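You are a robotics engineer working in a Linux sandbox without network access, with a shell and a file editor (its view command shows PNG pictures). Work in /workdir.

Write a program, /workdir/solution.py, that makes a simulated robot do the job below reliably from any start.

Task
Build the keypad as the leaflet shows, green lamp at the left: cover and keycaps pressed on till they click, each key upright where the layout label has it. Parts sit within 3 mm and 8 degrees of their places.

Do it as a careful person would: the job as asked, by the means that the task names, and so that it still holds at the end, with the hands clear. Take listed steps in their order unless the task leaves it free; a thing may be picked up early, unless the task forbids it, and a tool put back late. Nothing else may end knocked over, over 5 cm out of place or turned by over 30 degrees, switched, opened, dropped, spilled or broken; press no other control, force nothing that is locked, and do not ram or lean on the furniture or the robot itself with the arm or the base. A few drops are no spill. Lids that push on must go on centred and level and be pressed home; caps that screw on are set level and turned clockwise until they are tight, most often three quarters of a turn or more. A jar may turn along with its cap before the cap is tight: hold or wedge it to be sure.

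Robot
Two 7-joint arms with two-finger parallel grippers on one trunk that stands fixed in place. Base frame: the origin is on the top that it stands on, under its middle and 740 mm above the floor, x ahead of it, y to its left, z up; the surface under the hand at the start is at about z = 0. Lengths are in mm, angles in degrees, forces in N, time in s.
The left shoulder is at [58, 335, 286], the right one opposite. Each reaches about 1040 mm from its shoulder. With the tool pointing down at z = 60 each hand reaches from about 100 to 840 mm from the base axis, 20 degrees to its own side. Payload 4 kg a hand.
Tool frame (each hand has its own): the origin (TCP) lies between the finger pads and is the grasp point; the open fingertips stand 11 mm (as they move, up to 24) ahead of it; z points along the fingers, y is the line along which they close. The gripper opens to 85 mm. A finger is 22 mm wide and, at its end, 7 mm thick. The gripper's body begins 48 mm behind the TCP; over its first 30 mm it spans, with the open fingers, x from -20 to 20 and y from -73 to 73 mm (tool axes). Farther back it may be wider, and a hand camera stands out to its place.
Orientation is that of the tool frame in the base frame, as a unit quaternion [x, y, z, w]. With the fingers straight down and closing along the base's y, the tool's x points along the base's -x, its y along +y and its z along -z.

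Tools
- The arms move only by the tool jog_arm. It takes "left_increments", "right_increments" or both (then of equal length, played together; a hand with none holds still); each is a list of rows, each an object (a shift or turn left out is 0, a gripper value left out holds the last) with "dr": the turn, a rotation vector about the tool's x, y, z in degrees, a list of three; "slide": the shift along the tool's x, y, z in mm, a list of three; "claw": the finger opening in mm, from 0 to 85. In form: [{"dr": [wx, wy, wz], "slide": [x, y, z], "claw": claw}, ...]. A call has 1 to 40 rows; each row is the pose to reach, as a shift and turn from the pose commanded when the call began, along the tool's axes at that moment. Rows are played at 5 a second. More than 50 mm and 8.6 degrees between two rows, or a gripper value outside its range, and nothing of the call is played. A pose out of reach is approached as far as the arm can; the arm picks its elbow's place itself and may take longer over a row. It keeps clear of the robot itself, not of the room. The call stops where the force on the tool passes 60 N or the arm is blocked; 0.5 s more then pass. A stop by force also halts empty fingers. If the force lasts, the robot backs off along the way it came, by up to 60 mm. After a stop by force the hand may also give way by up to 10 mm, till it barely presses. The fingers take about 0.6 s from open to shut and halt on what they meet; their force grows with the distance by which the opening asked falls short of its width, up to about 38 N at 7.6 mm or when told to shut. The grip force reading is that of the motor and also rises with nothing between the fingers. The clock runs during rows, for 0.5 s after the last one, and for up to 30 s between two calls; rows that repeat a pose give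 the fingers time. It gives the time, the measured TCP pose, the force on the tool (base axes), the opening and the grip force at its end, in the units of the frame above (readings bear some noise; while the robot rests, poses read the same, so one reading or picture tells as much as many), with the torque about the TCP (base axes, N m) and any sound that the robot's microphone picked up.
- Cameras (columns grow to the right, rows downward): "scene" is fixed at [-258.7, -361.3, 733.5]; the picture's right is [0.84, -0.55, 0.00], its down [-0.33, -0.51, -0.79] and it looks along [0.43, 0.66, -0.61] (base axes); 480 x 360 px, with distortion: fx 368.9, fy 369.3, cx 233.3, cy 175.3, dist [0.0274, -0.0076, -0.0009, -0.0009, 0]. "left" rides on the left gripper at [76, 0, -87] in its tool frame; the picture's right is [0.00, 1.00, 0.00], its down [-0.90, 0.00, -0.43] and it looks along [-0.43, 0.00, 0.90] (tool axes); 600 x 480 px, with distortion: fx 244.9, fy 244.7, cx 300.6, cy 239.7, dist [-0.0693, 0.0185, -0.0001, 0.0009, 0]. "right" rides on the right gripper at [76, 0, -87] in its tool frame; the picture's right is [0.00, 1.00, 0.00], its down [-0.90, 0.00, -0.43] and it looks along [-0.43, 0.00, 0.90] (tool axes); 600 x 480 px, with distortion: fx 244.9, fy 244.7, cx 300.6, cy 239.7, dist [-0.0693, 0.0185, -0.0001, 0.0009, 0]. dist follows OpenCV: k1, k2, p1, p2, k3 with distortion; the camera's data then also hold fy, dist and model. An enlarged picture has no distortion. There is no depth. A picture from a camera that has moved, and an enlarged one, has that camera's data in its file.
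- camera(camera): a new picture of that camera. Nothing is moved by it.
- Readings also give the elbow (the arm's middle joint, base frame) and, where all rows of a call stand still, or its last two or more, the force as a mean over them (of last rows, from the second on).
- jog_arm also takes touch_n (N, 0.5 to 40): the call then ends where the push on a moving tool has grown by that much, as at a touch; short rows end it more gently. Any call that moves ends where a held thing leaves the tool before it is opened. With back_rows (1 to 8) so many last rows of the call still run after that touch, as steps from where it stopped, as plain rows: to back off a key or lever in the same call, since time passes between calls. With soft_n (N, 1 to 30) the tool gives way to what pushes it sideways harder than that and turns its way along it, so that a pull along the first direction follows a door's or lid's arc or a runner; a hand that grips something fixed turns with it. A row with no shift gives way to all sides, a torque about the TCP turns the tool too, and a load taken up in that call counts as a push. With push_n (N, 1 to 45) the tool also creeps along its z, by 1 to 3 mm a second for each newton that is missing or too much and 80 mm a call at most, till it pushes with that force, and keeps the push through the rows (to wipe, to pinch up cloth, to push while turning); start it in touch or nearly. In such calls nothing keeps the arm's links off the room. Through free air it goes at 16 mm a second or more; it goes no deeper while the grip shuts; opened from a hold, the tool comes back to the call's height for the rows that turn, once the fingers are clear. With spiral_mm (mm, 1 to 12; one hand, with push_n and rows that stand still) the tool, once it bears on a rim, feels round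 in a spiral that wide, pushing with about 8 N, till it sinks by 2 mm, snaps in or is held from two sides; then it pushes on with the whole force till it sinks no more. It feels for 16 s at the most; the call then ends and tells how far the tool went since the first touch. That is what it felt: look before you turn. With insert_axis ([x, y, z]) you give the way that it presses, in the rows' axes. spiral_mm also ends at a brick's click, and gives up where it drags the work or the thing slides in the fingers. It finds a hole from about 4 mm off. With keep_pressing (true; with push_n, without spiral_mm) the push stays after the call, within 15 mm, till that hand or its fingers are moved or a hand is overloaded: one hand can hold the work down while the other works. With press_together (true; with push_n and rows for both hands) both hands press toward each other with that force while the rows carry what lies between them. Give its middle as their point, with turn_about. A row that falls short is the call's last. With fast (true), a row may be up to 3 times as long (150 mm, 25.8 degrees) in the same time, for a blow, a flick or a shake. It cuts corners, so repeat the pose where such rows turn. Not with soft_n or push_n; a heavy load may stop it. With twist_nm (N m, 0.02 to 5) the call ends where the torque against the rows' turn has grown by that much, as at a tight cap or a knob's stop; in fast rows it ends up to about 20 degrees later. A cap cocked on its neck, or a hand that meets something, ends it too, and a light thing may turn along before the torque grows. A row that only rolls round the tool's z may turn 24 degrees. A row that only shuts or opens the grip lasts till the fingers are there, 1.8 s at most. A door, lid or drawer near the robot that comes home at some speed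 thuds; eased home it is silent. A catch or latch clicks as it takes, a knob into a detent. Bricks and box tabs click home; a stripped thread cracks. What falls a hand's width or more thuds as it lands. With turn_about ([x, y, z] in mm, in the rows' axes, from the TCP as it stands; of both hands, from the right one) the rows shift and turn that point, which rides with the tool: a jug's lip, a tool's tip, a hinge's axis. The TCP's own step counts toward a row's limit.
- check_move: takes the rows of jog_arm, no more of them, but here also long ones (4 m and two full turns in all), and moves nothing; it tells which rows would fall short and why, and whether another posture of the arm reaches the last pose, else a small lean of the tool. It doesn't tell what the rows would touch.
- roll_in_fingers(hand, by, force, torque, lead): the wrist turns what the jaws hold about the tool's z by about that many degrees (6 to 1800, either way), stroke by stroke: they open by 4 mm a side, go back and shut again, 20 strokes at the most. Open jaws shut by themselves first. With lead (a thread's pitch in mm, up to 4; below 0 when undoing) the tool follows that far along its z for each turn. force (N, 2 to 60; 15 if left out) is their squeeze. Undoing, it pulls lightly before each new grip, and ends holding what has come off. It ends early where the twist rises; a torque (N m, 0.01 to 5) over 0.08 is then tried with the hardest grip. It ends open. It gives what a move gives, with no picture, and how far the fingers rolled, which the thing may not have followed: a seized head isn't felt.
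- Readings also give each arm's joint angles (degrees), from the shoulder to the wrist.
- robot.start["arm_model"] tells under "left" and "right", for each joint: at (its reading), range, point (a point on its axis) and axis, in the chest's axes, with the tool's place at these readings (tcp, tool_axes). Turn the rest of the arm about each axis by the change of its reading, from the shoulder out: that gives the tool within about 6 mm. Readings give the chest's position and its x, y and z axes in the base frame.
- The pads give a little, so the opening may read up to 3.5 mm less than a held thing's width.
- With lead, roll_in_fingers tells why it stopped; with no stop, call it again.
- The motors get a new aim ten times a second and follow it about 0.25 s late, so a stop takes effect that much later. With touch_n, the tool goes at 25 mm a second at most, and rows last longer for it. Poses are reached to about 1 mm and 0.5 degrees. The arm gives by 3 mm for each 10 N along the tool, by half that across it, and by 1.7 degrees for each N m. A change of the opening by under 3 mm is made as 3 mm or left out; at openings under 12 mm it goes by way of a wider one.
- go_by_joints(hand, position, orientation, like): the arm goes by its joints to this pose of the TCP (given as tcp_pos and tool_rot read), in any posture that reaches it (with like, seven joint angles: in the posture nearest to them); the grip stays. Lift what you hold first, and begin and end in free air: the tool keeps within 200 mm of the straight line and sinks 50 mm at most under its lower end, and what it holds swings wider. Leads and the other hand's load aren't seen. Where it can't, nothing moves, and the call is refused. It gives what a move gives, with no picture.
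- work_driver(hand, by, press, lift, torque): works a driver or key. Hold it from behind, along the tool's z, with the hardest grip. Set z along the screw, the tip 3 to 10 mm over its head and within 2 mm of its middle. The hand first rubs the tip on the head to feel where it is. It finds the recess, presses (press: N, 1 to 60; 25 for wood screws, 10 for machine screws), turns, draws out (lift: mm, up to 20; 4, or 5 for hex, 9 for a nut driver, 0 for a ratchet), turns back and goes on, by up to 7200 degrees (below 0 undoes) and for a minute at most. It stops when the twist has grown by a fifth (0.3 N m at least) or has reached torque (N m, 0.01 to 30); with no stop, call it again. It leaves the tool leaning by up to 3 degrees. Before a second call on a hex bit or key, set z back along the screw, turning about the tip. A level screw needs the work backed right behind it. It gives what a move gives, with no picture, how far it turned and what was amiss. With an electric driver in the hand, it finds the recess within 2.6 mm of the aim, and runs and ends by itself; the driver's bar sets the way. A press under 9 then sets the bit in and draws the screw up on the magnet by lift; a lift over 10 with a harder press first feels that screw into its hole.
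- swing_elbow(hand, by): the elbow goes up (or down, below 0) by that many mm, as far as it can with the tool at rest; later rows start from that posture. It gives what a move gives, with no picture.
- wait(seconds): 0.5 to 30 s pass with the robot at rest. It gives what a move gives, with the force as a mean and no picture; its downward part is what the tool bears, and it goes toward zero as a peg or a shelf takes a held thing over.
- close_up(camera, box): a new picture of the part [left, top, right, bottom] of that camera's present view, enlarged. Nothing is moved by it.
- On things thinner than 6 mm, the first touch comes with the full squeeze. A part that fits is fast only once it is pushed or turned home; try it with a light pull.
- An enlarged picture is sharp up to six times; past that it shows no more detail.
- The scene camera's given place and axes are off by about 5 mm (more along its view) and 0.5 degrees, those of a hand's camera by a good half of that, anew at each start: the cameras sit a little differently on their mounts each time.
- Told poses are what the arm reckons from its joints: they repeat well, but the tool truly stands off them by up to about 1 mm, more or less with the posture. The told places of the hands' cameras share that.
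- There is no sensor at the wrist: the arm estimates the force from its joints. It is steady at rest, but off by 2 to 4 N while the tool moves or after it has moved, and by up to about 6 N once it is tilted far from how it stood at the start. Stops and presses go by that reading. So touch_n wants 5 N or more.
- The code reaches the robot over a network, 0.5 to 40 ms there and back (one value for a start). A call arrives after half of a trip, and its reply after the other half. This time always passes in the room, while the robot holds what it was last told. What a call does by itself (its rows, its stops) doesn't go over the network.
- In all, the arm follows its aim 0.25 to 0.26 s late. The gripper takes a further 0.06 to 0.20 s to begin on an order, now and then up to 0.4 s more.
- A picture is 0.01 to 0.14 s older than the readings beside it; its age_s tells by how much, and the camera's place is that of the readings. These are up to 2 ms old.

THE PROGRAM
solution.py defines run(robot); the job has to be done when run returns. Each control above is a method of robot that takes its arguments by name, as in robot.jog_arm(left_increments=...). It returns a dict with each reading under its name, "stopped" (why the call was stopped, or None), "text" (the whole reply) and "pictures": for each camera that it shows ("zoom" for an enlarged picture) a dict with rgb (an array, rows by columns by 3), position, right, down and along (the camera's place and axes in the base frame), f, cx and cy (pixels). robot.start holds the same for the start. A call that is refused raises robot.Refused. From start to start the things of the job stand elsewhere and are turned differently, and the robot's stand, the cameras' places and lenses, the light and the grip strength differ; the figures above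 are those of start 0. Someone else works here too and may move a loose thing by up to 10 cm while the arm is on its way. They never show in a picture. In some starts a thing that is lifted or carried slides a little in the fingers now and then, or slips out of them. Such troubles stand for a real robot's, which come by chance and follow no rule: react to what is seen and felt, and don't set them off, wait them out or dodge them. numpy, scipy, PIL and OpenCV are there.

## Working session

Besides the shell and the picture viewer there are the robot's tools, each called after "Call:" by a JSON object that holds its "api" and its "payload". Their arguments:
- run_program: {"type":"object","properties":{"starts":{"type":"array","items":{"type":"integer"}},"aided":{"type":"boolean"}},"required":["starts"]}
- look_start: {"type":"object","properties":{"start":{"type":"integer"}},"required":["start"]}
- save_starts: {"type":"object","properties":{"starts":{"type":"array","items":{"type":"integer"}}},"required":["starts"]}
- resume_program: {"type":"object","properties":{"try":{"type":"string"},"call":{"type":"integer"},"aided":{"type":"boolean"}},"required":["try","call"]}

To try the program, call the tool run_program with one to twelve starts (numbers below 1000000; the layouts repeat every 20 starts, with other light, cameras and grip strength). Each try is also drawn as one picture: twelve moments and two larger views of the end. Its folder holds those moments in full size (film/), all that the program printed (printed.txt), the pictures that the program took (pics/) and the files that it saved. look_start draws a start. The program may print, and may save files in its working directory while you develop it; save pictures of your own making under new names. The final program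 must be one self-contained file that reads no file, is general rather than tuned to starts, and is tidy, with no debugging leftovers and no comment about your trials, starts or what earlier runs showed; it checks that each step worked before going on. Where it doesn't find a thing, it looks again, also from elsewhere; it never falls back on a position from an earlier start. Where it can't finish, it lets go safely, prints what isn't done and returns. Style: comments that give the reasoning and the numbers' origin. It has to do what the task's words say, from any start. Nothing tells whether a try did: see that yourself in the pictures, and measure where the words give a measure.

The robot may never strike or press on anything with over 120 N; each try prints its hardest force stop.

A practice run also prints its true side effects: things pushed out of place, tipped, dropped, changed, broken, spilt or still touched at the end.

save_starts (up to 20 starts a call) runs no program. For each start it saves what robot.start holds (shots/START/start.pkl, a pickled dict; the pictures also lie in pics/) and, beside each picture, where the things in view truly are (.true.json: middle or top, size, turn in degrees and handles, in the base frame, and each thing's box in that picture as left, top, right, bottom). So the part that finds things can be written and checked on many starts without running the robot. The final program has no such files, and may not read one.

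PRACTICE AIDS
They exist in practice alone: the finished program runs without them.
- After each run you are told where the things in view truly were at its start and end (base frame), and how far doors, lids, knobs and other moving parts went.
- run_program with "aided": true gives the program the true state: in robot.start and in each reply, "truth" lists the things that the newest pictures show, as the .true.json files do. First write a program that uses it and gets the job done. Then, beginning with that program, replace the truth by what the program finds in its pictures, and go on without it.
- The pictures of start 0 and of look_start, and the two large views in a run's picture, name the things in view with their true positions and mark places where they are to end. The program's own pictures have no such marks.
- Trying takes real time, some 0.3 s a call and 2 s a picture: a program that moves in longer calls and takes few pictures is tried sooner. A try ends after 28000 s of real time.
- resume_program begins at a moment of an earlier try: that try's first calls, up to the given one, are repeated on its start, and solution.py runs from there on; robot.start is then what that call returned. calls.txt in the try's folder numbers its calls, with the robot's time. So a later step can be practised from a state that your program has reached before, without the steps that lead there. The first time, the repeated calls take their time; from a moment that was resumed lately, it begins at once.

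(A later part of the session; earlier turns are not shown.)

```bash
cd /workdir && ls runs | tail -20 && wc -l src/*.py && cat src/40_job.py
```

```text
046_start47
046_start49
047_start18
048_start27
049_start17
050_start49
051_start45
052_start34
053_start20
053_start21
053_start24
053_start26
053_start30
053_start32
053_start33
053_start35
053_start37
053_start38
053_start39
053_start43
  152 src/10_head.py
  426 src/20_vision.py
  357 src/30_hand.py
  599 src/40_job.py
 1534 total
# ------------------------------------------------------------------ gripping

@dataclass(frozen=True)
class Hold:
    """How a part is taken by its sides."""
    wide: float     # opening to come down over it
    shut: float     # opening asked for
    held: float     # opening that then reads
    loose: float    # opening to let go
    corner: float   # height of the fingertips' lowest corner over its underside
    looks: tuple    # heights of its underside for the looks before it is set down
    low: float      # the same when it is let go


HOLDS = {
    # Rigid parts get the full 38 N, with the fingertips just clear of the table.
    PLATE: Hold(63, 45, 56, 64, 2.0, (31, 21), 10.5),
    COVER: Hold(63, 45, 56, 64, 2.5, (40, 30), 19.5),
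    # 3 mm under its width gives 18 N, which doesn't buckle it. The rack leaves room
    # under the sheets; over the plate the fingertips stop just short of its rim.
    CIRCUIT: Hold(64, 46, 49, 58, -4.0, (40, 29.5), 24.7),
    # The rubber only bears its weight when squeezed to half its width. Its holes are
    # then too narrow for the pins, so it is let go just above them and spreads as it falls.
    DOMES: Hold(64, 24, 25, 62, -4.5, (40, 28.7), 28.7),
    # Held high, and opened by little, the fingers stay clear of the neighbours 9 mm away.
    KEY: Hold(32, 0, 17, 22, 6.5, (41,), 32.0),
}


def tool_on(turn, pitch, along, corner, opening):
    """The tool's pose on a thing, with the fingertips `along` mm from its middle toward the camera.

    The fingertips are 22 mm wide; when pitched, one corner leads.
    """
    axes, tip = tool_axes(turn, pitch), tip_ahead(opening)
    sin, cos = np.sin(np.radians(pitch)), np.cos(np.radians(pitch))
    x, y, _ = -along * frame(yaw=turn)[:3, 0] - axes @ (-11 * sin, 0, tip)
    return tool_at([x, y, corner + tip * cos + 11 * abs(sin), turn, pitch])


def grips_on(part):
    """The ways to take a part, each with a cost (as rows of travel) for being less sure."""
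    hold = HOLDS[part]
    if part is KEY:
        # The more the hand leans toward its camera, the flatter that sees the legend.
        pitches = {10: 0, -12: 0, 20: 5, -22: 10, 30: 14, -32: 25}
        return [(cost, tool_on(turn, pitch, 0, hold.corner, hold.held))
                for turn in (0, 90, 180, 270) for pitch, cost in pitches.items()]
    # 42 mm from the middle is between the rack's bars, and from there the camera
    # sees both ends of the part if the hand leans back by about 20 degrees.
    pitches = {-20: 0, -12: 6, -28: 12, -4: 14, 8: 22, 18: 28, -34: 30}
    return [(cost, tool_on(turn, pitch, 42, hold.corner, hold.held))
            for turn in (0, 180) for pitch, cost in pitches.items()]


def fingertip_on(turn, pitch):
    """The pose of the shut fingers with their tip on a point: its leading corner, if they lean."""
    sin, cos = np.sin(np.radians(pitch)), np.cos(np.radians(pitch))
    return tool_on(turn, pitch, np.sign(pitch) * 11 * (1 - abs(sin)) * cos, 0, 0)


def balls_round(part, grip):
    """Balls in the tool's frame that enclose a part held by this grip."""
    reach = part.half[0] - part.half[1] / 2
    centres = grid(np.linspace(-reach, reach, 7), [0], part.top / 2)[0]
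    return np.c_[moved(np.linalg.inv(grip), centres), np.full(7, 1.25 * part.half[1])]


# ------------------------------------------------------------------- the job

TRIES = 10


class Builder:
    def __init__(self, robot):
        self.link = Link(robot)
        self.hands = [Hand(self.link, side) for side in ("left", "right")]
        self.hand = self.hands[0]   # the one at work; the other is parked
        self.jig = None             # roughly; each hand has its own finer pose for it
        self.keypad = NEST          # the keypad's middle on the jig
        self.legends = None
        self.overviews = []         # wide pictures, the newest first
        self.places = {}            # where each long part was last seen or put
        self.keys = {}              # the same for each slot's key
        self.looked_in_vain = []    # slots and poses at which their key was not seen from close by
        self.tray = None
        self.put_back = None        # the aim at which the thing in the hand was picked up
        self.failed = []            # the grips that have been used in the present step
        self.heard = 0              # how many sounds there were before it

    # --- looking

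    def take(self, hand):
        """Makes this the hand at work."""
        if hand is not self.hand:
            self.hand.park()
            self.hand = hand
        if hand.jig is None and self.jig is not None:
            self.calibrate()

    def look(self, points, distance, unlike=(), zoom=True):
        """A picture of these points from above, by the hand at work if it can; else None."""
        for hand in sorted(self.hands, key=lambda hand: hand is not self.hand):
            aim = hand.vantage(points, distance, unlike)
            if aim is not None:
                self.take(hand)
                hand.travel(aim, claw=85)
                return hand.picture(points if zoom else None)
        return None

    def overview(self, x, y):
        view = self.look(grid([x - 110, x + 110], [y - 250, y + 250]).reshape(-1, 3), 400, zoom=False)
        if view is not None:
            self.overviews.insert(0, view)
        return view

    def find_jig(self):
        """Looks along the table, at the distance where the arms work best."""
        for x, y in itertools.product((280, 430, 150), (330, -30, 680, -380)):
            view = self.overview(x, y)
            for pose in search(view, JIG, 0, (x, y), 400) if view else ():
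                self.jig = pose
                for hand in self.hands:     # the leaflet's foot is 155 mm or more behind the nest
                    hand.leaflet = (pose @ NEST)[0, 3] + 155
                return
        raise Stuck("the jig was not found")

    def calibrate(self):
        """Calibrates the camera of the hand at work on the jig, and reads the label."""
        hand, aims = self.hand, []

        def view_of(points, distance, lean):
            aim = hand.vantage(points.reshape(-1, 3), distance, aims, lean)
            if aim is None:
                return None
            aims.append(aim)
            hand.travel(aim, claw=85)
            return hand.picture(points.reshape(-1, 3))

        for _ in range(4):
            whole = view_of(moved(self.jig, JIG.box(12)), 230, 10)
            # With the keypad in its nest, search() can no longer tell the jig's way round.
            sighting = whole and next(search(whole, JIG, 0, self.jig[:3, 3], 30),
                                      refine(whole, JIG, self.jig))
            if sighting is not None:
                break
        else:
            raise Setback(f"the {hand.side} camera gets no good view of the jig")
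        jig = frame(*sighting[:2, 3], 0, numbers(sighting)[3])
        # Close views of its two ends, some leaning, tell the camera's turn from the jig's.
        views = [view_of(moved(jig, grid([70 * end, 155 * end], [-85, 85], JIG.top)), 130, lean)
                 for end, lean in ((-1, 10), (-1, -16), (1, -16), (1, 10))]
        views = [whole, *filter(None, views + [view_of(moved(jig, JIG.box(12)), 230, 10)])]
        hand.mount_error, jig = calibrate(views, sighting)

        # The blank head of the label shows what this camera makes of white.
        blank = moved(jig, grid(np.linspace(-20, 100, 25), [-14, -17], JIG.top))
        for view in views:
            view.pose = view.told @ hand.mount_error
        white = np.median(np.vstack([view.colours(blank)[view.shows(blank)] for view in views]), axis=0)
        hand.gain = hand.gain * PAPER / white
        if self.legends is None:
            aims.clear()
            self.legends = Legends(view_of(moved(jig, LABEL[:, :3]), 150, 10) or whole, jig)
        hand.jig = self.jig = jig

    def leads(self, part):
        """Poses at which a long part may lie: the last known, then those in old and new overviews."""
        if part in self.places:
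            yield self.places[part]
        middle = self.places.get(part, self.jig)[:2, 3]
        spots = [middle] + sorted(
            (np.array([x, self.jig[1, 3] + y]) for x in (100, 340) for y in (-250, 0, 250, 480)),
            key=lambda spot: np.linalg.norm(spot - middle))
        old = [] if part in self.places else list(self.overviews)
        for view in itertools.chain(old, (self.overview(*spot) for spot in spots)):
            for level in self.levels(part) if view else ():
                for pose in search(view, part, level, self.jig[:3, 3] + (0, 100, 0), 520):
                    x, y, *_ = numbers(between(self.jig, pose))
                    # The label looks like the plate, the robot's foot like the cover, and
                    # another kit lies beyond the tray.
                    is_label = part is PLATE and abs(x) < 20 and abs(y + 41) < 12
                    if x < 380 and pose[0, 3] > -70 and not is_label:
                        yield pose

    def levels(self, part):
        """Heights to try: as laid out; once handled, also on the table, the jig and the rack."""
        if part not in self.places:
            return [part.store]
        return sorted((0, 14, 26), key=lambda level: abs(level - self.places[part][2, 3]))

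    def find(self, part):
        """A long part's pose, and the picture from close above that shows it."""
        for lead in self.leads(part):
            view = self.look(moved(lead, part.box(22)), 170)
            if view is None:
                continue
            for pose in itertools.chain([confirm(view, part, lead)],
                                        search(view, part, lead[2, 3], lead[:3, 3], 110)):
                if pose is not None and view.shows(moved(pose, part.outline[:, :3])).mean() > 0.9:
                    self.places[part] = pose
                    return pose, view
        raise Stuck(f"the {part.name} was not found")

    # --- handling

    def plan(self, part, grips, *poses):
        """Of these grips the best one with which a hand can bring a part through these poses."""
        choices = []
        for hand, (cost, grip) in itertools.product(self.hands, grips):
            aims = np.array([hand.aim_for(pose @ grip) for pose in poses])
            room = min(hand.margins(raised(aims, up)).min() for up in (0, 40))
            if room > -10:      # at a pinch: every margin has 15 mm or more to spare
                cost += (0.3 * hand.effort(np.vstack([hand.aim, aims[:-1]]), aims).sum()
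                         + 0.5 * max(30 - room, 0) + 60 * (room < 0) + 40 * (hand is not self.hand)
                         + 20 * sum(np.allclose(grip, other) for other in self.failed))
                choices.append((cost, hand, grip, aims))
        for _, hand, grip, aims in sorted(choices, key=lambda choice: choice[0]):
            aims[:, 2] = FREE_HEIGHT
            if hand.route(aims[0], aims[-1], balls_round(part, grip)) is not None:
                return hand, grip
        raise Setback(f"no hand can reach the {part.name} and its place")

    def seize(self, part, grip, pose):
        """Comes down over a part from just above, grips it and lifts it.

        Gives the grip as it came about.
        """
        hand, hold = self.hand, HOLDS[part]
        aim = hand.aim_for(pose @ grip)
        if not hand.go(raised(aim, 16), aim, step=3, touch_n=9):
            if hand.aim[2] > aim[2] + 2:
                raise Setback(f"the fingers met something over the {part.name}")
            hand.lift(1.0)
        self.put_back, hand.load = (part, hand.aim), balls_round(part, grip)
        hand.claw(hold.shut)
        # Closing, the fingers draw the part to their middle and square to them.
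        slip = between(hand.tool @ np.linalg.inv(grip), pose)[:3, 3]
        slip -= grip[:3, 1] * (slip @ grip[:3, 1])
        hand.lift(12, step=4)
        self.check_grip(part)
        return between(frame(*slip), grip)

    def check_grip(self, part):
        # The dome sheet's squeeze is under 7 N; the others hold the fingers apart.
        gap = self.hand.reading("width") - HOLDS[part].held
        if abs(gap) > 2.5 or self.hand.reading("grasp_force") < 2.5:
            raise Setback(f"the {part.name} is not in the fingers")

    def let_go(self, part):
        self.hand.claw(HOLDS[part].loose)
        self.put_back, self.hand.load = None, np.zeros((0, 4))

    def recover(self):
        """Empties the hand safely: what it still holds goes back to where it was taken."""
        hand = self.hand
        if self.put_back:
            part, aim = self.put_back
            try:
                self.check_grip(part)
                hand.travel(raised(aim, 12))
                hand.feel_down(12)
            except Setback:
                pass
            self.let_go(part)
        hand.lift(max(FREE_HEIGHT - hand.aim[2], 1))

    def persist(self, what, step):
        """Repeats a step till it finds its work done."""
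        self.failed, self.heard = [], len(self.link.sounds)
        for _ in range(TRIES):
            try:
                if step():
                    return
            except Setback as setback:
                print(f"{what}: {setback}; trying again")
                self.recover()
        raise Stuck(f"{what} did not work in {TRIES} tries")

    def fingertip_over(self, top, turns=(0, 90, 180, 270), pitches=(0, -10, 10, -20, 20, -30, 30)):
        """Brings the shut fingertips over a pose on the jig; gives the aim at which they touch it.

        They stand as flat on it as the arm's reach allows.
        """
        grips = [(abs(pitch), fingertip_on(turn, pitch)) for turn in turns for pitch in pitches]
        hand, grip = self.plan(KEY, grips, self.jig @ top)
        self.take(hand)
        self.failed.append(grip)
        aim = hand.aim_for(hand.jig @ top @ grip)
        # Where the hand is already, 12 mm clear the tops of the keys.
        near = np.linalg.norm((aim - hand.aim)[:2]) < 20
        hand.travel(raised(aim, 12), aim[2] + 12 if near else FREE_HEIGHT, claw=0)
        return aim

    def press(self, aim, due, drag):
        """Presses down from this aim till `due` parts in all have snapped home; True if they stay.

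        The arm gives 1 mm for 3 N, so the depth past the touch sets the force: 7 mm
        for about 20 N, then more, up to the 45 N that a push fit may need. On the
        way, at about 6 N, the fingertips draw the thing aside by `drag`.
        """
        hand, depth = self.hand, 7
        hand.go(raised(aim, 2), step=6)
        hand.shift((0, 0, -4.5), (*drag, -4.5), (*drag, -4.5), (*drag, -2 - depth), step=1.5)
        while self.link.latched < due and hand.reading("force")[2] < 44 and depth < 20:
            hand.lift(-3, step=1.5)
            depth += 3
        hand.lift(depth + 12, step=3)
        return self.link.latched >= due

    def press_home(self, top, due):
        """press() on a pose on the keypad, in several ways if need be.

        If the cover's skirt bears on the dome sheet's edge, it pops up again. Drawing
        it 2 or 3 mm to each side in turn lets the skirt drop round the sheet. That can
        also happen under a key, which is why the clicks are counted from the start.
        """
        aim = self.fingertip_over(self.keypad @ top)
        sides = [self.jig[:2, axis] * sign for axis in (1, 0) for sign in (1, -1)]
        drags = [(0, 0)] + [far * side for far in (2, 3) for side in sides]
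        return any(self.press(aim, due, drag) for drag in drags)

    # --- the four layers

    def offset(self, part):
        """Looks at a long part: its pose, and frame()'s numbers for how it lies off its place."""
        pose, view = self.find(part)
        seat = sight_jig(view, self.hand.jig) @ self.keypad @ frame(z=part.seat)
        return pose, numbers(between(seat, pose))

    def lay(self, part):
        """One look at a long part: True if it is in its place, else it is brought there."""
        pose, off = self.offset(part)
        # Hung up on a pin or a guide, a part is 3 mm high on average, or tilted.
        if (abs(off) < (2.2, 2.2, 2.0, 1.5, 0.8, 3.5)).all():
            # The cover's skirt has to go round the dome sheet, which has 1 mm of play on the
            # pins. Set down on its edge, the cover snaps home but pops up again.
            share = {CIRCUIT: 0, DOMES: 0.65}.get(part, 1)
            self.keypad = self.keypad @ frame(share * off[0], share * off[1], 0, share * off[3])
            return True
        if part in SHEETS and (abs(off[:4]) < (12, 12, 10, 5)).all():
            self.coax(part, off)
        else:
            self.carry(part, pose)
        return False

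    def carry(self, part, pose):
        """Takes a long part where it was seen and lays it in its place."""
        hand, grip = self.plan(part, grips_on(part), pose, self.jig @ self.keypad @ frame(z=part.seat))
        self.take(hand)
        self.failed.append(grip)
        hand.travel(raised(hand.aim_for(pose @ grip), 24), claw=HOLDS[part].wide)
        pose = measure(hand.picture(moved(pose, part.box(15))), part, pose, (4, 4, 2, 2, 1, 1), 5)
        if pose is None:
            raise Setback(f"the {part.name} is no longer where it was")
        self.set_down(part, self.seize(part, grip, pose))

    def set_down(self, part, grip):
        """Carries a long part to its place, and lowers it from look to look."""
        hand, hold = self.hand, HOLDS[part]
        width = hold.held / 49 if part is DOMES else 1.0
        jig = hand.jig
        hand.travel(hand.aim_for(jig @ self.keypad @ frame(z=hold.looks[0]) @ grip))
        for height in hold.looks:
            place = self.keypad @ frame(z=height)
            for _ in range(3):
                was = hand.aim_for(jig @ place @ grip, np.linalg.inv(grip))
                if abs(was - hand.aim).max() > 2:
                    hand.go(was)
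                self.check_grip(part)
                view = hand.picture(moved(jig @ place, part.box(30)))
                pose = measure(view, part, view.tool @ np.linalg.inv(grip), (4, 2, 3, 2, 3, 2),
                               8 if part in SHEETS else 6, width)
                if pose is None:
                    raise Setback(f"the {part.name} is not seen in the fingers")
                view.blinds.append((pose, *part.box(2)[[0, -1]]))
                jig, grip = sight_jig(view, jig), between(pose, view.tool)
                aim = hand.aim_for(jig @ place @ grip, np.linalg.inv(grip))
                if abs(aim - was).max() < 2:
                    break
        hand.settle(aim)
        if hold.low < height:
            hand.feel_down(height - hold.low + hand.aim[2] - aim[2])
        self.let_go(part)
        self.places[part] = jig @ self.keypad @ frame(z=part.seat)
        hand.lift(15, step=5)

    def coax(self, sheet, off):
        """Slides a sheet that hangs on its pins toward its place with a fingertip, till it falls in.

        Lying on the plate it is too thin to be picked up again. If it is turned, the
        finger goes on the end that is further off. It stands between four domes, and
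        has to push them with its broad side: the narrow one slips through.
        """
        lying = self.keypad @ frame(*off[:2], sheet.seat + off[2], off[3])
        x = 0 if abs(off[3]) < 0.4 else 3 * KEY_PITCH * np.sign(off[1] * off[3])
        top = lying @ frame(x, 0, sheet.top)
        way = (moved(self.keypad, (x, 0, 0)) - top[:3, 3]) * (1, 1, 0)
        aim = self.fingertip_over(top, (0, 180) if abs(way[1]) > abs(way[0]) else (90, 270), [0])
        hand = self.hand
        # 2.5 mm more for the finger's play between the domes and for the arm's give.
        way = hand.jig[:3, :3] @ (way + 2.5 * unit(way))
        hand.settle(raised(aim, 8))
        hand.feel_down(12)
        hand.shift((0, 0, 0), (0, 0, 0), way, step=np.linalg.norm(way) / 11, push_n=4)
        hand.lift(20, step=5)

    def close_cover(self):
        """Presses on the cover's middle till it clicks and stays; failing that, lays it anew."""
        if self.press_home(frame(z=COVER.seat + COVER.top + 1), 1):
            return True
        self.carry(COVER, self.find(COVER)[0])
        return False

    def follow_cover(self):
        """Finds the stems again: being pressed on shifts the cover by up to 2 mm."""
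        _, off = self.offset(COVER)
        if (abs(off[:4]) > 4).any():
            raise Setback("the cover is not seen in its place")
        self.keypad = self.keypad @ frame(*off[:2], 0, off[3])
        return True

    # --- the keys

    def find_tray(self):
        """The middle of the largest patch of the tray's blue beside the jig."""
        points = moved(self.jig, grid(np.arange(-480, 480, 6.0), np.arange(-300, 300, 6.0), KEY.store))
        x, y, _ = self.jig[:3, 3]
        for side in (-300, 300):
            self.overview(x, y + side)
            blue = np.max([likeness(view.colours(points), TRAY_BLUE) * view.shows(points)
                           for view in self.overviews], axis=0)
            # In a square of its size, the tray gives a share of 0.15 or more, blue print 0.01.
            share = cv2.GaussianBlur(cv2.blur(blue, (41, 41)), (0, 0), 3)
            if share.max() > 0.05:
                break
        return points[np.unravel_index(share.argmax(), share.shape)]

    def floor_round(self, spot):
        """A grid of points at the height at which a loose key would stand on each."""
        ticks = np.arange(-170, 170, 0.7)
        floor = grid(spot[0] + ticks, spot[1] + ticks, KEY.store)
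        for pose, part, level in ((self.jig, JIG, JIG.top), (self.jig @ self.keypad, COVER, KEY.seat + 1)):
            floor[(abs(moved(np.linalg.inv(pose), floor)[..., :2]) < part.half).all(axis=-1), 2] = level
        return floor

    def find_key(self, slot):
        """Looks for a slot's key, from two sides because of gloss, and notes all keys that it sees."""
        if self.tray is None:
            self.tray = self.find_tray()
        last = self.keys.pop(slot)[:3, 3] if slot in self.keys else self.tray
        spots = [last, self.tray, self.jig[:3, 3]] + [
            last + 190 * frame(yaw=turn)[:3, 0] for turn in range(0, 360, 60)]
        for spot in spots:
            aims = []
            for _ in range(2):
                view = self.look(grid([-115, 115], [-115, 115], 19).reshape(-1, 3) + (*spot[:2], 0), 250, aims)
                if view is None:
                    break
                aims.append(self.hand.aim)
                self.note_keys(view, spot)
                if slot in self.keys:
                    return
        raise Stuck("a keycap was not found standing upright")

    def note_keys(self, view, spot):
        """Notes the keys that a view shows round a spot; the label's own print doesn't count."""
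        found = [(agreement, doubt, poses)
                 for agreement, doubt, poses in self.legends.scan(view, self.floor_round(spot))
                 if (abs(between(self.jig, poses[0])[:2, 3] - (0, -41)) > (126, 45)).any()]
        if not found:
            return
        scores = np.array([agreement - doubt for agreement, doubt, _ in found])
        # From afar, other print can pass for a key: each close look in vain counts against a spot.
        for slot, pose in self.looked_in_vain:
            scores[:, slot] -= [0.05 * (np.linalg.norm((poses[slot] - pose)[:2, 3]) < 10)
                                for _, _, poses in found]
        for index, slot in zip(*linear_sum_assignment(scores, maximize=True)):
            if scores[index, slot] > max(0.7, scores[index].max() - 0.02):
                self.keys[slot] = found[index][2][slot]

    def read_key(self, view, slot, guess, radius, swing, known=True):
        """The pose of a slot's key near a guess, or None.

        A legend agrees by 0.7 or more even under gloss, other things by 0.5 at the
        most. Gloss can hide colour and bar, so they don't count for a `known` key.
        """
        agreement, doubt, poses = self.legends.match(view, guess, radius, swing)
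        scores = agreement - (0 if known else doubt)
        return poses[slot] if scores[slot] > max(0.58, scores.max() - 0.03) else None

    def bring_key(self, slot):
        """Takes a slot's key and leaves it resting on its stem."""
        hold, place = HOLDS[KEY], self.keypad @ stem_of(slot)
        hand, grip = self.plan(KEY, grips_on(KEY), self.keys[slot], self.jig @ place)
        self.take(hand)
        self.failed.append(grip)
        hand.travel(raised(hand.aim_for(self.keys[slot] @ grip), 20),
                    claw=hold.loose if self.on_stem(slot) else hold.wide)
        view = hand.picture(moved(self.keys[slot], KEY.box(14)))
        pose = self.read_key(view, slot, self.keys[slot], 8, 18, known=False)
        if pose is None:
            self.looked_in_vain.append((slot, self.keys[slot]))
            self.find_key(slot)
            raise Setback("the keycap is not seen where it was")
        grip = self.seize(KEY, grip, pose)

        hover = hand.jig @ place @ frame(z=hold.looks[0] - KEY.seat)
        hand.travel(hand.aim_for(hover @ grip))
        self.check_grip(KEY)
        view = hand.picture(moved(hover, KEY.box(14)))
        pose = self.read_key(view, slot, view.tool @ np.linalg.inv(grip), 6, 12)
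        if pose is not None:    # else gloss hides it; the fingers' opening tells that it is there
            grip = between(pose, view.tool)
        low = raised(hand.aim_for(hover @ grip), hold.low - hold.looks[0])
        hand.settle(raised(low, 7))
        # The socket takes the stem from 2 mm off. Further off, the key bears on
        # the stem's top 4 mm too early, and has to feel its way on.
        if hand.feel_down(hand.aim[2] - low[2]) and hand.aim[2] > low[2] + 1.5:
            hand.feel_round()
            if hand.aim[2] > low[2] + 3:
                raise Setback("the keycap does not go onto its stem")
        self.let_go(KEY)
        self.keys[slot] = hand.jig @ place @ frame(z=1)
        hand.lift(18, step=6)

    def on_stem(self, slot):
        """Whether a slot's key was last seen or put on its stem."""
        off = numbers(between(self.jig @ self.keypad @ stem_of(slot), self.keys[slot]))
        return (abs(off[:4]) < (5, 5, 5, 12)).all()

    def missing(self, slots, view=None):
        """Those slots whose key is not seen upright on its stem, in this view nor in three more."""
        aims = []
        while True:
            if view:
                keypad = self.hand.jig @ self.keypad @ frame(z=0.5)
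                slots = [slot for slot in slots
                         if self.read_key(view, slot, keypad @ stem_of(slot), 4, 12) is None]
            if not slots or len(aims) == 3:
                return slots
            view = self.look(moved(self.jig @ self.keypad @ frame(z=KEY.seat), COVER.box(10)), 150, aims)
            aims.append(self.hand.aim)

    def mount(self, slot):
        """Brings a slot's key if it is not on its stem yet, looks at it there and presses it home."""
        if slot not in self.keys:
            self.find_key(slot)
        view = None
        if not self.on_stem(slot):
            self.bring_key(slot)
            view = self.hand.picture(moved(self.keys[slot], KEY.box(14)))
        if self.missing([slot], view):
            self.find_key(slot)
            raise Setback("the keycap is not seen on its stem")
        # A key that may have clicked is not pulled at. If a click is still wanting then,
        # the presses on the next keys go on trying for it.
        if (self.press_home(stem_of(slot) @ frame(z=KEY.top + 1), slot + 2)
                or "snap" in self.link.sounds[self.heard:]):
            return True
        self.bring_key(slot)
        return False

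    def steps(self):
        """The leaflet's steps: a name and a function for persist() each."""
        yield "calibrating on the jig", lambda: self.calibrate() is None
        for part in (PLATE, CIRCUIT, DOMES, COVER):
            yield f"laying the {part.name}", lambda part=part: self.lay(part)
        yield "pressing the cover on", self.close_cover
        yield "checking the cover", self.follow_cover
        for slot, (row, column) in enumerate(SLOTS):
            yield f"key {column + 1} of the {('far', 'near')[row]} row", lambda slot=slot: self.mount(slot)

    def verdict(self):
        """A last look at all keys, and a count of the clicks."""
        wrong = [slot + 1 for slot in self.missing(range(len(SLOTS)))]
        if wrong:
            return f"Not done: keys {wrong}, in the leaflet's order, are not seen in their places."
        if self.link.latched <= len(SLOTS):
            return "Not done: the cover or a key was not heard to click and stay."
        return "The keypad is built."


def run(robot):
    builder = Builder(robot)
    step = "finding the jig"
    try:
        builder.hands[1].park()
        builder.find_jig()
        for step, work in builder.steps():
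            builder.persist(step, work)
        print(builder.verdict())
    except (Stuck, Setback) as reason:
        print(f"Stopped: {reason}. Not done: {step}, and all that follows it.")
    try:
        builder.recover()
        builder.hand.park()
    except Setback as reason:
        print(f"The hand is not parked: {reason}")
```

```bash
cd /workdir && cat src/10_head.py src/30_hand.py
```

```text
"""Builds the keypad in its jig, in the leaflet's order.

Back plate into the nest, circuit sheet and dome sheet onto its pins, cover
pressed on with its lamp at the left, then the far and the near row of keycaps.

All places come from the hand cameras. A camera is first calibrated on the jig,
and which key goes where is read off the jig's layout label. Each part is
measured three times: before it is gripped (it may have been moved), in the
fingers just above its place (it may have slid), and after it has been let go.

Lengths are in mm, angles in degrees, forces in N. A thing's frame lies in the
middle of its underside, with x to the right and y away from the robot when it
is the right way round. Sizes and colours were measured in pictures of the kit.
"""
import itertools
from dataclasses import dataclass

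import cv2
import numpy as np
from scipy.ndimage import gaussian_filter1d, maximum_filter, median_filter
from scipy.optimize import least_squares, linear_sum_assignment
from scipy.spatial.transform import Rotation


class Setback(Exception):
    """A step did not work out; it may be tried again after a new look."""


class Stuck(Exception):
    """The job cannot go on."""


# ------------------------------------------------------------------ geometry

def frame(x=0.0, y=0.0, z=0.0, yaw=0.0, pitch=0.0, roll=0.0):
    """The 4 x 4 pose with this shift and these turns about z, y and x."""
    pose = np.eye(4)
    pose[:3, :3] = Rotation.from_euler("ZYX", [yaw, pitch, roll], degrees=True).as_matrix()
    pose[:3, 3] = x, y, z
    return pose


def numbers(pose):
    """The six arguments of frame() that give this pose."""
    return np.r_[pose[:3, 3], Rotation.from_matrix(pose[:3, :3]).as_euler("ZYX", degrees=True)]


def between(first, second):
    """The second pose as seen from the first."""
    return np.linalg.solve(first, second)


def moved(pose, points):
    return np.asarray(points, float) @ pose[:3, :3].T + pose[:3, 3]


def wrap(angle):
    return (angle + 180.0) % 360.0 - 180.0


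def unit(vectors):
    return vectors / (np.linalg.norm(vectors, axis=-1, keepdims=True) + 1e-9)


def grid(xs, ys, z=0.0):
    """Points with a row for each y and a column for each x."""
    x, y = np.meshgrid(xs, ys)
    return np.stack([x, y, np.full(x.shape, z)], axis=-1)


def rectangle(left, right, near, far, z, along=40, across=14):
    """An outline: a row for each point, with its place and the outline's direction.

    It runs anticlockwise, so the face that it bounds lies to its left. The
    corners are left out, as they are rounded.
    """
    corners = np.array([[left, near, z], [right, near, z], [right, far, z], [left, far, z]], float)
    sides = []
    for start, end, count in zip(corners, np.roll(corners, -1, 0), (along, across) * 2):
        way = unit(end - start)
        sides.append(np.c_[np.linspace(start + 2 * way, end - 2 * way, count),
                           np.tile(way, (count, 1))])
    return np.vstack(sides)


def hole(x, y, z, radius):
    """The outline of a hole: clockwise, as the face lies outside it."""
    turn = np.linspace(0, 2 * np.pi, 12, endpoint=False)
    cos, sin = np.cos(turn), np.sin(turn)
    return np.c_[x + radius * cos, y + radius * sin, z + 0 * turn, sin, -cos, 0 * turn]


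# ------------------------------------------------------------------- the kit

@dataclass(frozen=True, eq=False)
class Part:
    name: str
    half: tuple        # half the length and the width of its top face
    top: float         # height of that face over its underside
    colour: tuple      # of that face, where the label's paper shows as PAPER
    # What tells its direction: x, y and a weight, which is above 0 where this end
    # has the face's colour (a tab) and below 0 where it has not (a hole, the lamp).
    marks: tuple = ()
    store: float = 0.0   # height of its underside where it is laid out
    seat: float = 0.0    # the same in the keypad

    @property
    def outline(self):
        x, y = self.half
        return rectangle(-x, x, -y, y, self.top)

    def box(self, margin=0.0):
        x, y = np.add(self.half, margin)
        return np.array(list(itertools.product((-x, x), (-y, y), (0.0, self.top))))


PAPER = (178, 178, 172)
TRAY_BLUE = (58, 92, 150)
HOLES = ((-107.7, 11.0, -1), (107.7, 11.0, -1))     # in both sheets, over the plate's pins
HOLE_RADIUS = 3.35

# The jig's marks lie on the blank head of its label, which is on the near side.
JIG = Part("jig", (144.0, 75.85), 12.0, (173, 152, 110), tuple((x, -16, -1) for x in (20, 55, 90)))
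PLATE = Part("back plate", (117.5, 27.8), 7.3, (118, 122, 126), ((124, 0, 3), (124, -19, -1.5), (124, 19, -1.5)), seat=12.0)
CIRCUIT = Part("circuit sheet", (114.3, 24.6), 0.8, (172, 181, 173), HOLES, store=28.0, seat=20.0)
DOMES = Part("dome sheet", (114.3, 24.6), 1.5, (69, 139, 144), HOLES, store=28.0, seat=20.8)
COVER = Part("cover", (117.7, 27.8), 10.0, (54, 55, 55), ((-111, 0, -1),), seat=20.0)
KEY = Part("keycap", (7.93, 7.93), 15.0, PAPER, store=4.0, seat=30.0)
SHEETS = (CIRCUIT, DOMES)

NEST = frame(y=31.45)                       # the nest's middle on the jig's board
LABEL = rectangle(-114.0, 114.0, -72.55, -10.55, JIG.top)

# The keys' places in the leaflet's order: (row, column), the far row first.
SLOTS = list(itertools.product(range(2), range(8)))
KEY_PITCH = 27.0
# The middles of their cells in the label, on the jig.
CELLS = np.array([((column - 3.5) * KEY_PITCH, (-34.2, -58.9)[row], JIG.top) for row, column in SLOTS])


def stem_of(slot):
    """Where a key belongs, seen from the keypad's middle at table height."""
    row, column = SLOTS[slot]
    return frame((column - 3.5) * KEY_PITCH, (0.5 - row) * KEY_PITCH, KEY.seat)


def tip_ahead(opening):
    """How far the fingertips stand ahead of the TCP: they swing forward as they close."""
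    return float(np.interp(opening, [0, 18, 30, 49, 56, 70, 85],
                           [24.2, 24.3, 23.5, 21.3, 19.8, 16.3, 10.8]))


# -------------------------------------------------------------------- moving
#
# An "aim" is x, y, z of the TCP, the hand's yaw and its pitch. At yaw 0 the
# camera is on the robot's side of the hand; a pitch below 0 leans the wrist
# toward the camera's side. The yaw is not wrapped, as the wrist has its stops.

UPPER_ARM, FOREARM, WRIST_TO_TCP = 421.0, 314.5, 309.5      # from the arm model
POSTS = np.array([[60, 330, 55], [60, -330, 55], [10, 0, 60]])  # x, y, radius: columns, mast
# Balls (x, y, z, radius in the tool's frame) round fingers, knuckles, camera and wrist.
HAND_BALLS = np.array([[0, 25, 0, 20], [0, -25, 0, 20], [0, 42, -62, 30], [0, -42, -62, 30],
                       [76, 0, -100, 32], [0, 0, -160, 50], [0, 0, -300, 65]], float)
CAMERA_MOUNT = frame(76, 0, -87, pitch=-25.5) @ frame(yaw=90)   # from the robot's description
LEAFLET_TOP = 275.0
FREE_HEIGHT = 90.0      # TCP height at which open fingers clear the keypad by 15 mm


def tool_axes(yaw, pitch):
    """The tool's rotation matrices for arrays of yaw and pitch."""
    cy, sy, cp, sp = (f(np.radians(angle)) for angle in (yaw, pitch) for f in (np.cos, np.sin))
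    return np.stack([np.stack([-cp * cy, -sy, -sp * cy], axis=-1),
                     np.stack([-cp * sy, cy, -sp * sy], axis=-1),
                     np.stack([sp, 0 * sp, -cp], axis=-1)], axis=-2)


def tool_at(aim):
    tool = frame(*aim[:3])
    tool[:3, :3] = tool_axes(aim[3], aim[4])
    return tool


def aim_for(tool, near_yaw):
    """The aim for a tool pose; of the yaws that mean the same, the one nearest to near_yaw."""
    yaw = np.degrees(np.arctan2(-tool[0, 1], tool[1, 1]))
    return np.r_[tool[:3, 3], near_yaw + wrap(yaw - near_yaw),
                 np.degrees(np.arctan2(tool[2, 0], -tool[2, 2]))]


def raised(aim, by):
    return aim + (0, 0, by, 0, 0)


def corner_angle(first, second, opposite):
    """The angle between two sides of a triangle, in radians."""
    return np.arccos(np.clip((first ** 2 + second ** 2 - opposite ** 2) / (2 * first * second), -1, 1))


class Link:
    """The robot with its newest readings and all that it has heard."""

    def __init__(self, robot):
        self.robot, self.readings, self.sounds = robot, robot.start, []

    def call(self, control, **arguments):
        try:
            reply = getattr(self.robot, control)(**arguments)
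        except self.robot.Refused as refusal:
            raise Setback(f"{control} was refused: {refusal}") from None
        if "left_tcp_pos" in reply:
            self.readings = reply
        self.sounds += str(reply.get("heard") or "").replace(",", " ").split()
        return reply

    @property
    def latched(self):
        """How many parts were heard to snap home, and not to pop out again."""
        return self.sounds.count("snap") - self.sounds.count("pop")


class Hand:
    def __init__(self, link, side):
        self.link, self.side = link, side
        self.sign = 1 if side == "left" else -1
        self.shoulder = np.array([60.0, 330.0 * self.sign, 286.0])
        self.lens = Lens(link.call("camera", camera=side)["pictures"][side])
        self.mount_error, self.gain = np.eye(4), np.ones(3)
        self.jig = None         # as this arm finds it: each stands up to 1 mm off its readings
        self.leaflet = 380.0    # x from which on tall things may stand
        self.load = np.zeros((0, 4))    # balls round what it holds
        self.random = np.random.default_rng(0)

    def reading(self, name):
        return self.link.readings[f"{self.side}_{name}"]

    @property
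    def tool(self):
        tool = frame(*self.reading("tcp_pos"))
        tool[:3, :3] = Rotation.from_quat(self.reading("tool_rot")).as_matrix()
        return tool

    @property
    def heading(self):
        """The direction from the shoulder to the hand."""
        x, y, _ = self.reading("tcp_pos") - self.shoulder
        return float(np.degrees(np.arctan2(y, x)))

    @property
    def aim(self):
        # The last joint is at 0 when the camera points away from the shoulder.
        return aim_for(self.tool, self.heading - 180 - self.sign * self.reading("joint angles")[6])

    # --- planning

    def aim_for(self, tool, thing=np.eye(4)):
        """The aim for a tool pose, with the yaw that is within the wrist's stops.

        An aim has no roll; leaving that out does not move `thing`, a pose in the tool's frame.
        """
        x, y, _ = tool[:3, 3] - WRIST_TO_TCP * tool[:3, 2] - self.shoulder
        aim = aim_for(tool, np.degrees(np.arctan2(y, x)) - 180)
        aim[:3] += (tool @ thing - tool_at(aim) @ thing)[:3, 3]
        return aim

    def margins(self, aims, load=None):
        """For each aim, the room (about in mm) that is left to each of the arm's limits."""
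        axes = tool_axes(aims[..., 3], aims[..., 4])
        across, fingers = axes[..., 1], axes[..., 2]
        wrist = aims[..., :3] - WRIST_TO_TCP * fingers - self.shoulder
        span, flat = np.linalg.norm(wrist, axis=-1), np.linalg.norm(wrist[..., :2], axis=-1)

        # The wrist's joints with the elbow up: the bend stops at 117, the twist at 175 degrees.
        heading, rise = np.arctan2(wrist[..., 1], wrist[..., 0]), np.arctan2(wrist[..., 2], flat)
        slope = rise - corner_angle(span, FOREARM, UPPER_ARM)
        forearm = np.stack([np.cos(slope) * np.cos(heading), np.cos(slope) * np.sin(heading),
                            np.sin(slope)], axis=-1)
        bend = np.degrees(np.arccos(np.clip((forearm * fingers).sum(axis=-1), -1, 1)))
        hinge = np.cross(forearm, fingers)
        twist = np.degrees(np.arctan2((np.cross(across, hinge) * fingers).sum(axis=-1),
                                      (hinge * across).sum(axis=-1)))
        upright = aims[..., 3] - np.degrees(heading)
        twist = np.maximum(abs(upright + 180), abs(upright + wrap(twist - upright) + 180))

        # Near the upright, the upper arm's two turning joints line up and may swap their parts.
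        lean = 90 - np.degrees(rise + corner_angle(span, UPPER_ARM, FOREARM))

        # The arm must pass the mast, and hand and load the posts and the leaflet,
        # which leans back by 1 in 2.
        mast = POSTS[2, :2] - self.shoulder[:2]
        share = np.clip(wrist[..., :2] @ mast / flat ** 2, 0, 1)[..., None]
        to_mast = np.linalg.norm(share * wrist[..., :2] - mast, axis=-1)
        balls = np.vstack([HAND_BALLS, self.load if load is None else load])
        x, y, z = np.moveaxis(aims[..., :3, None] + axes @ balls[:, :3].T, -2, 0)
        to_posts = [(np.hypot(x - px, y - py) - radius - balls[:, 3]).min(axis=-1)
                    for px, py, radius in POSTS]
        to_leaflet = np.maximum(0.89 * (self.leaflet + 0.5 * z - x), z - LEAFLET_TOP) - balls[:, 3]
        # The wrist reaches 235 to 730 mm from the shoulder.
        return np.stack([span - 255, 712 - span, 3 * (110 - bend), 2 * (160 - twist), 5 * (lean - 10),
                         to_mast - 90, *to_posts, to_leaflet.min(axis=-1)], axis=-1)

    def effort(self, start, aims):
        """About the number of rows that it takes to get there."""
        way = aims - start
        return np.hypot(np.linalg.norm(way[..., :3], axis=-1) / 45,
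                        np.linalg.norm(way[..., 3:], axis=-1) / 8)

    def route(self, start, goal, load=None):
        """The straight way if it is free, else a short one with two bends, or None.

        The bends are bred: the best ways of each round are varied for the next, ever
        less. A loaded hand keeps its pitch, so that the load stays level. Where an
        end is already close to a limit, the way may come just as close to it.
        """
        load = self.load if load is None else load
        floor = np.minimum(self.margins(np.array([start, goal]), load).min(axis=0) - 2, 0)

        def room(ways):
            """At 18 points of each leg."""
            samples = np.linspace(ways[:, :-1], ways[:, 1:], 18, axis=2)
            return (self.margins(samples, load) - floor).min(axis=-1).reshape(len(ways), -1)

        best = np.linspace(start, goal, 4)[None]
        if room(best).min() >= 0:
            return best[0, [0, -1]]
        for share in 0.8 ** np.arange(9):
            ways = best[self.random.integers(len(best), size=300)]
            ways[:, 1:-1] += (self.random.normal(size=(300, 2, 5)) * share
                              * (130, 130, 50, 50, 0 if len(load) else 12))
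            ways[..., 2] = np.maximum(ways[..., 2], min(start[2], goal[2]))
            ways[..., 4] = np.clip(ways[..., 4], -40, 40)
            ways = np.vstack([best, ways])
            rooms = room(ways)
            least = np.minimum(rooms.min(axis=1), 0)
            # The arm cuts corners by up to 25 mm, so that much room is worth a detour.
            cost = (self.effort(ways[:, :-1], ways[:, 1:]).sum(axis=1) + 100 * (least < 0) - least
                    + np.maximum(25 - rooms, 0).mean(axis=1))
            best = ways[np.argsort(cost)[:20]]
        return best[0] if room(best)[0].min() >= 0 else None

    def way_to(self, goal, height=FREE_HEIGHT):
        """The route() from above where the hand is to above the goal, at this height at least."""
        start, end = self.aim, goal.copy()
        start[2], end[2] = max(start[2], height), max(end[2], height)
        return self.route(start, end)

    def vantage(self, points, distance, unlike=(), lean=10):
        """An aim from which the camera sees all these points past the fingers, or None.

        It looks from another side than the aims in `unlike`, and if it can at the
        pitch `lean`: at 10 degrees it looks straight down.
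        """
        yaw, pitch, far, right, up = (a.ravel() for a in np.meshgrid(
            np.arange(-480.0, 120, 15), [10.0, -3, 22, -16, -28], distance * np.array([1, 1.2, 1.5]),
            [0, -0.3, 0.3], [0, -0.15, 0.2]))
        axes = tool_axes(yaw, pitch)
        # The part of the picture that is free of the fingers lies 0.29 focal lengths above
        # its middle. The points go there, or a little aside if the arm has no room for that.
        sight = unit(np.c_[right, -0.29 - up, np.ones(len(up))]) @ CAMERA_MOUNT[:3, :3].T
        eye = points.mean(axis=0) - far[:, None] * np.einsum("nij,nj->ni", axes, sight)
        aims = np.c_[eye - axes @ CAMERA_MOUNT[:3, 3], yaw, pitch]
        x, y, z = np.moveaxis((points - eye[:, None]) @ axes @ CAMERA_MOUNT[:3, :3], -1, 0)
        seen = ((abs(x) < 1.1 * z) & (y > -0.92 * z) & (y < 0.12 * z)).all(axis=1)
        room = self.margins(aims).min(axis=-1)
        cost = (self.effort(self.aim, aims) + 0.8 * abs(pitch - lean) + 60 * far / distance
                + 80 * np.hypot(right, up) + 0.3 * np.clip(40 - room, 0, None))
        for other in unlike:
            alike = np.exp(-(wrap(yaw - other[3]) / 70) ** 2 - ((pitch - other[4]) / 40) ** 2)
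            cost += np.where(alike > 0.92, np.inf, 90 * alike)
        cost[~seen | (room < 0) | (aims[:, 2] < FREE_HEIGHT)] = np.inf
        return next((aims[index] for index in np.argsort(cost)[:100:10]
                     if np.isfinite(cost[index]) and self.way_to(aims[index]) is not None), None)

    # --- acting

    def jog(self, rows, **guard):
        """Plays the rows; False if they ended at the touch that was asked for."""
        reply = self.link.call("jog_arm", **{f"{self.side}_increments": rows}, **guard)
        if reply["stopped"] and not (guard and "changed by" in reply["stopped"]):
            raise Setback(reply["stopped"])
        return not reply["stopped"]

    def path(self, aims, step):
        """A row's aim for every `step` mm or 8 degrees on straight lines through these aims."""
        path = [self.aim]
        for aim in aims:
            way = aim - path[-1]
            count = max(np.linalg.norm(way[:3]) / step, np.linalg.norm(way[3:]) / 8)
            path += list(np.linspace(path[-1], aim, int(count) + 2)[1:])
        return path[1:]

    def follow(self, path, claw=None, **guard):
        """Plays a path and comes to rest; False at a touch.

        Rows count from the pose last commanded. Taking the measured pose for
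        that makes every call correct what the last one missed.
        """
        rows, tool = [], self.tool
        for aim in [*path, path[-1]]:
            shift = between(tool, tool_at(aim))
            turn = Rotation.from_matrix(shift[:3, :3]).as_rotvec(degrees=True)
            rows.append({"slide": shift[:3, 3].tolist(), "dr": turn.tolist(),
                         **({} if claw is None else {"claw": claw})})
        if not self.jog(rows, **guard):
            return False
        if abs(self.aim - path[-1]).max() > 6:
            raise Setback(f"the {self.side} arm fell short of its aim")
        return True

    def go(self, *aims, claw=None, step=15.0, **guard):
        """A short move through these aims; False at a touch."""
        return self.follow(self.path(aims, step), claw, **guard)

    def settle(self, aim):
        """Goes to a nearby aim, and corrects for the joints' friction, which leaves up to 1 mm."""
        for _ in range(4):
            self.go(aim)
            if (abs(self.aim - aim) <= (0.35, 0.35, 0.6, 0.15, 0.3)).all():
                return

    def shift(self, *corners, step, **guard):
        """On straight lines through these offsets from the pose commanded; False at a touch."""
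        way = [np.zeros(3)]
        for corner in corners:
            count = int(np.linalg.norm(corner - way[-1]) / step) + 1
            way += list(np.linspace(way[-1], corner, count + 1)[1:])
        slides = np.array(way[1:] + way[-1:]) @ self.tool[:3, :3]
        return self.jog([{"slide": slide.tolist()} for slide in slides], **guard)

    def lift(self, by, step=15.0, **guard):
        return self.shift((0, 0, by), step=step, **guard)

    def feel_down(self, depth, step=0.7):
        """Down by this much, or till it touches; True if it did.

        The arm follows 0.25 s late, so at 0.7 mm a row it pushes 3 N further than it felt.
        """
        return not self.lift(-depth, step, touch_n=6)

    def feel_round(self):
        """Feels in a spiral for the place where what is held sinks in, pushing with 8 N."""
        reply = self.link.call("jog_arm", **{f"{self.side}_increments": [{}] * 2},
                               push_n=8, spiral_mm=5, insert_axis=(-self.tool[2, :3]).tolist())
        if "left the tool" in (reply["stopped"] or ""):
            raise Setback(reply["stopped"])

    def claw(self, opening):
        """Opens or shuts the fingers; twice if a sheet that gives way is taken for lost."""
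        rows = [{"claw": opening}] * 2
        if self.link.call("jog_arm", **{f"{self.side}_increments": rows})["stopped"]:
            self.jog(rows)

    def unwind(self):
        """Turns the arm by its joints if shoulder or wrist are bent over backward.

        They reach the same poses like that, but soon run into their stops.
        """
        joints = self.reading("joint angles")
        if abs(joints[0] + self.sign * self.heading) > 90 or joints[5] < -30:
            # On such a way the tool may sink by 50 mm, and it has to clear the leaflet.
            height = LEAFLET_TOP + 105
            self.lift(max(height - self.aim[2], 1), step=30)
            place = self.shoulder + 430 * frame(yaw=self.heading)[:3, 0]
            tool = tool_at([*place[:2], height, self.heading - 180, 0])
            self.link.call("go_by_joints", hand=self.side, position=tool[:3, 3].tolist(),
                           orientation=Rotation.from_matrix(tool[:3, :3]).as_quat().tolist(),
                           like=[-self.sign * self.heading, 25, 0, 85, 0, 70, 0])

    def raise_elbow(self):
        """The elbow drifts sideways on long ways; the arm's reach is reckoned with it on top."""
        tool = self.tool
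        axis = unit(tool[:3, 3] - WRIST_TO_TCP * tool[:3, 2] - self.shoulder)
        elbow, top = (unit(np.cross(axis, way)) for way in (self.reading("elbow") - self.shoulder, (0, 0, 1)))
        if elbow @ top < np.cos(np.radians(12)):
            self.link.call("swing_elbow", hand=self.side, by=300)

    def travel(self, goal, height=FREE_HEIGHT, claw=None):
        """Up to this height if below it, over to the goal, and down to it."""
        if not len(self.load):
            self.unwind()
        way = self.way_to(goal, height)
        if way is None:
            raise Setback(f"there is no free way for the {self.side} arm")
        path = self.path([*way, goal], 45)
        for leg in np.array_split(path, len(path) // 14 + 1):
            if self.aim[2] > height - 3:
                self.raise_elbow()
            self.follow(leg, claw)
        self.raise_elbow()

    def park(self):
        """Beside its shoulder, above all on the table and out of the other arm's way."""
        self.travel(np.array([200.0, 730.0 * self.sign, 300.0, -180.0, 0.0]), 200, claw=85)

    def picture(self, points=None):
        """A picture, enlarged round these points if there are any."""
        tool, opening = self.tool, self.reading("width")
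        if points is None:
            picture = self.link.call("camera", camera=self.side)["pictures"][self.side]
        else:
            uv = self.lens.pixels(moved(np.linalg.inv(tool @ CAMERA_MOUNT @ self.mount_error), points))
            uv = np.clip(uv, 0, self.lens.size)
            # Up to six times, with 12 px to spare and in the picture's own shape.
            size = self.lens.size * np.clip(((np.ptp(uv, axis=0) + 24) / self.lens.size).max(), 1 / 6, 1)
            corner = np.clip((uv.min(axis=0) + uv.max(axis=0) - size) / 2, 0, self.lens.size - size)
            box = [int(edge) for edge in (*corner, *(corner + size))]
            picture = self.link.call("close_up", camera=self.side, box=box)["pictures"]["zoom"]
        return View(picture, self.mount_error, self.gain, tool, opening)
```

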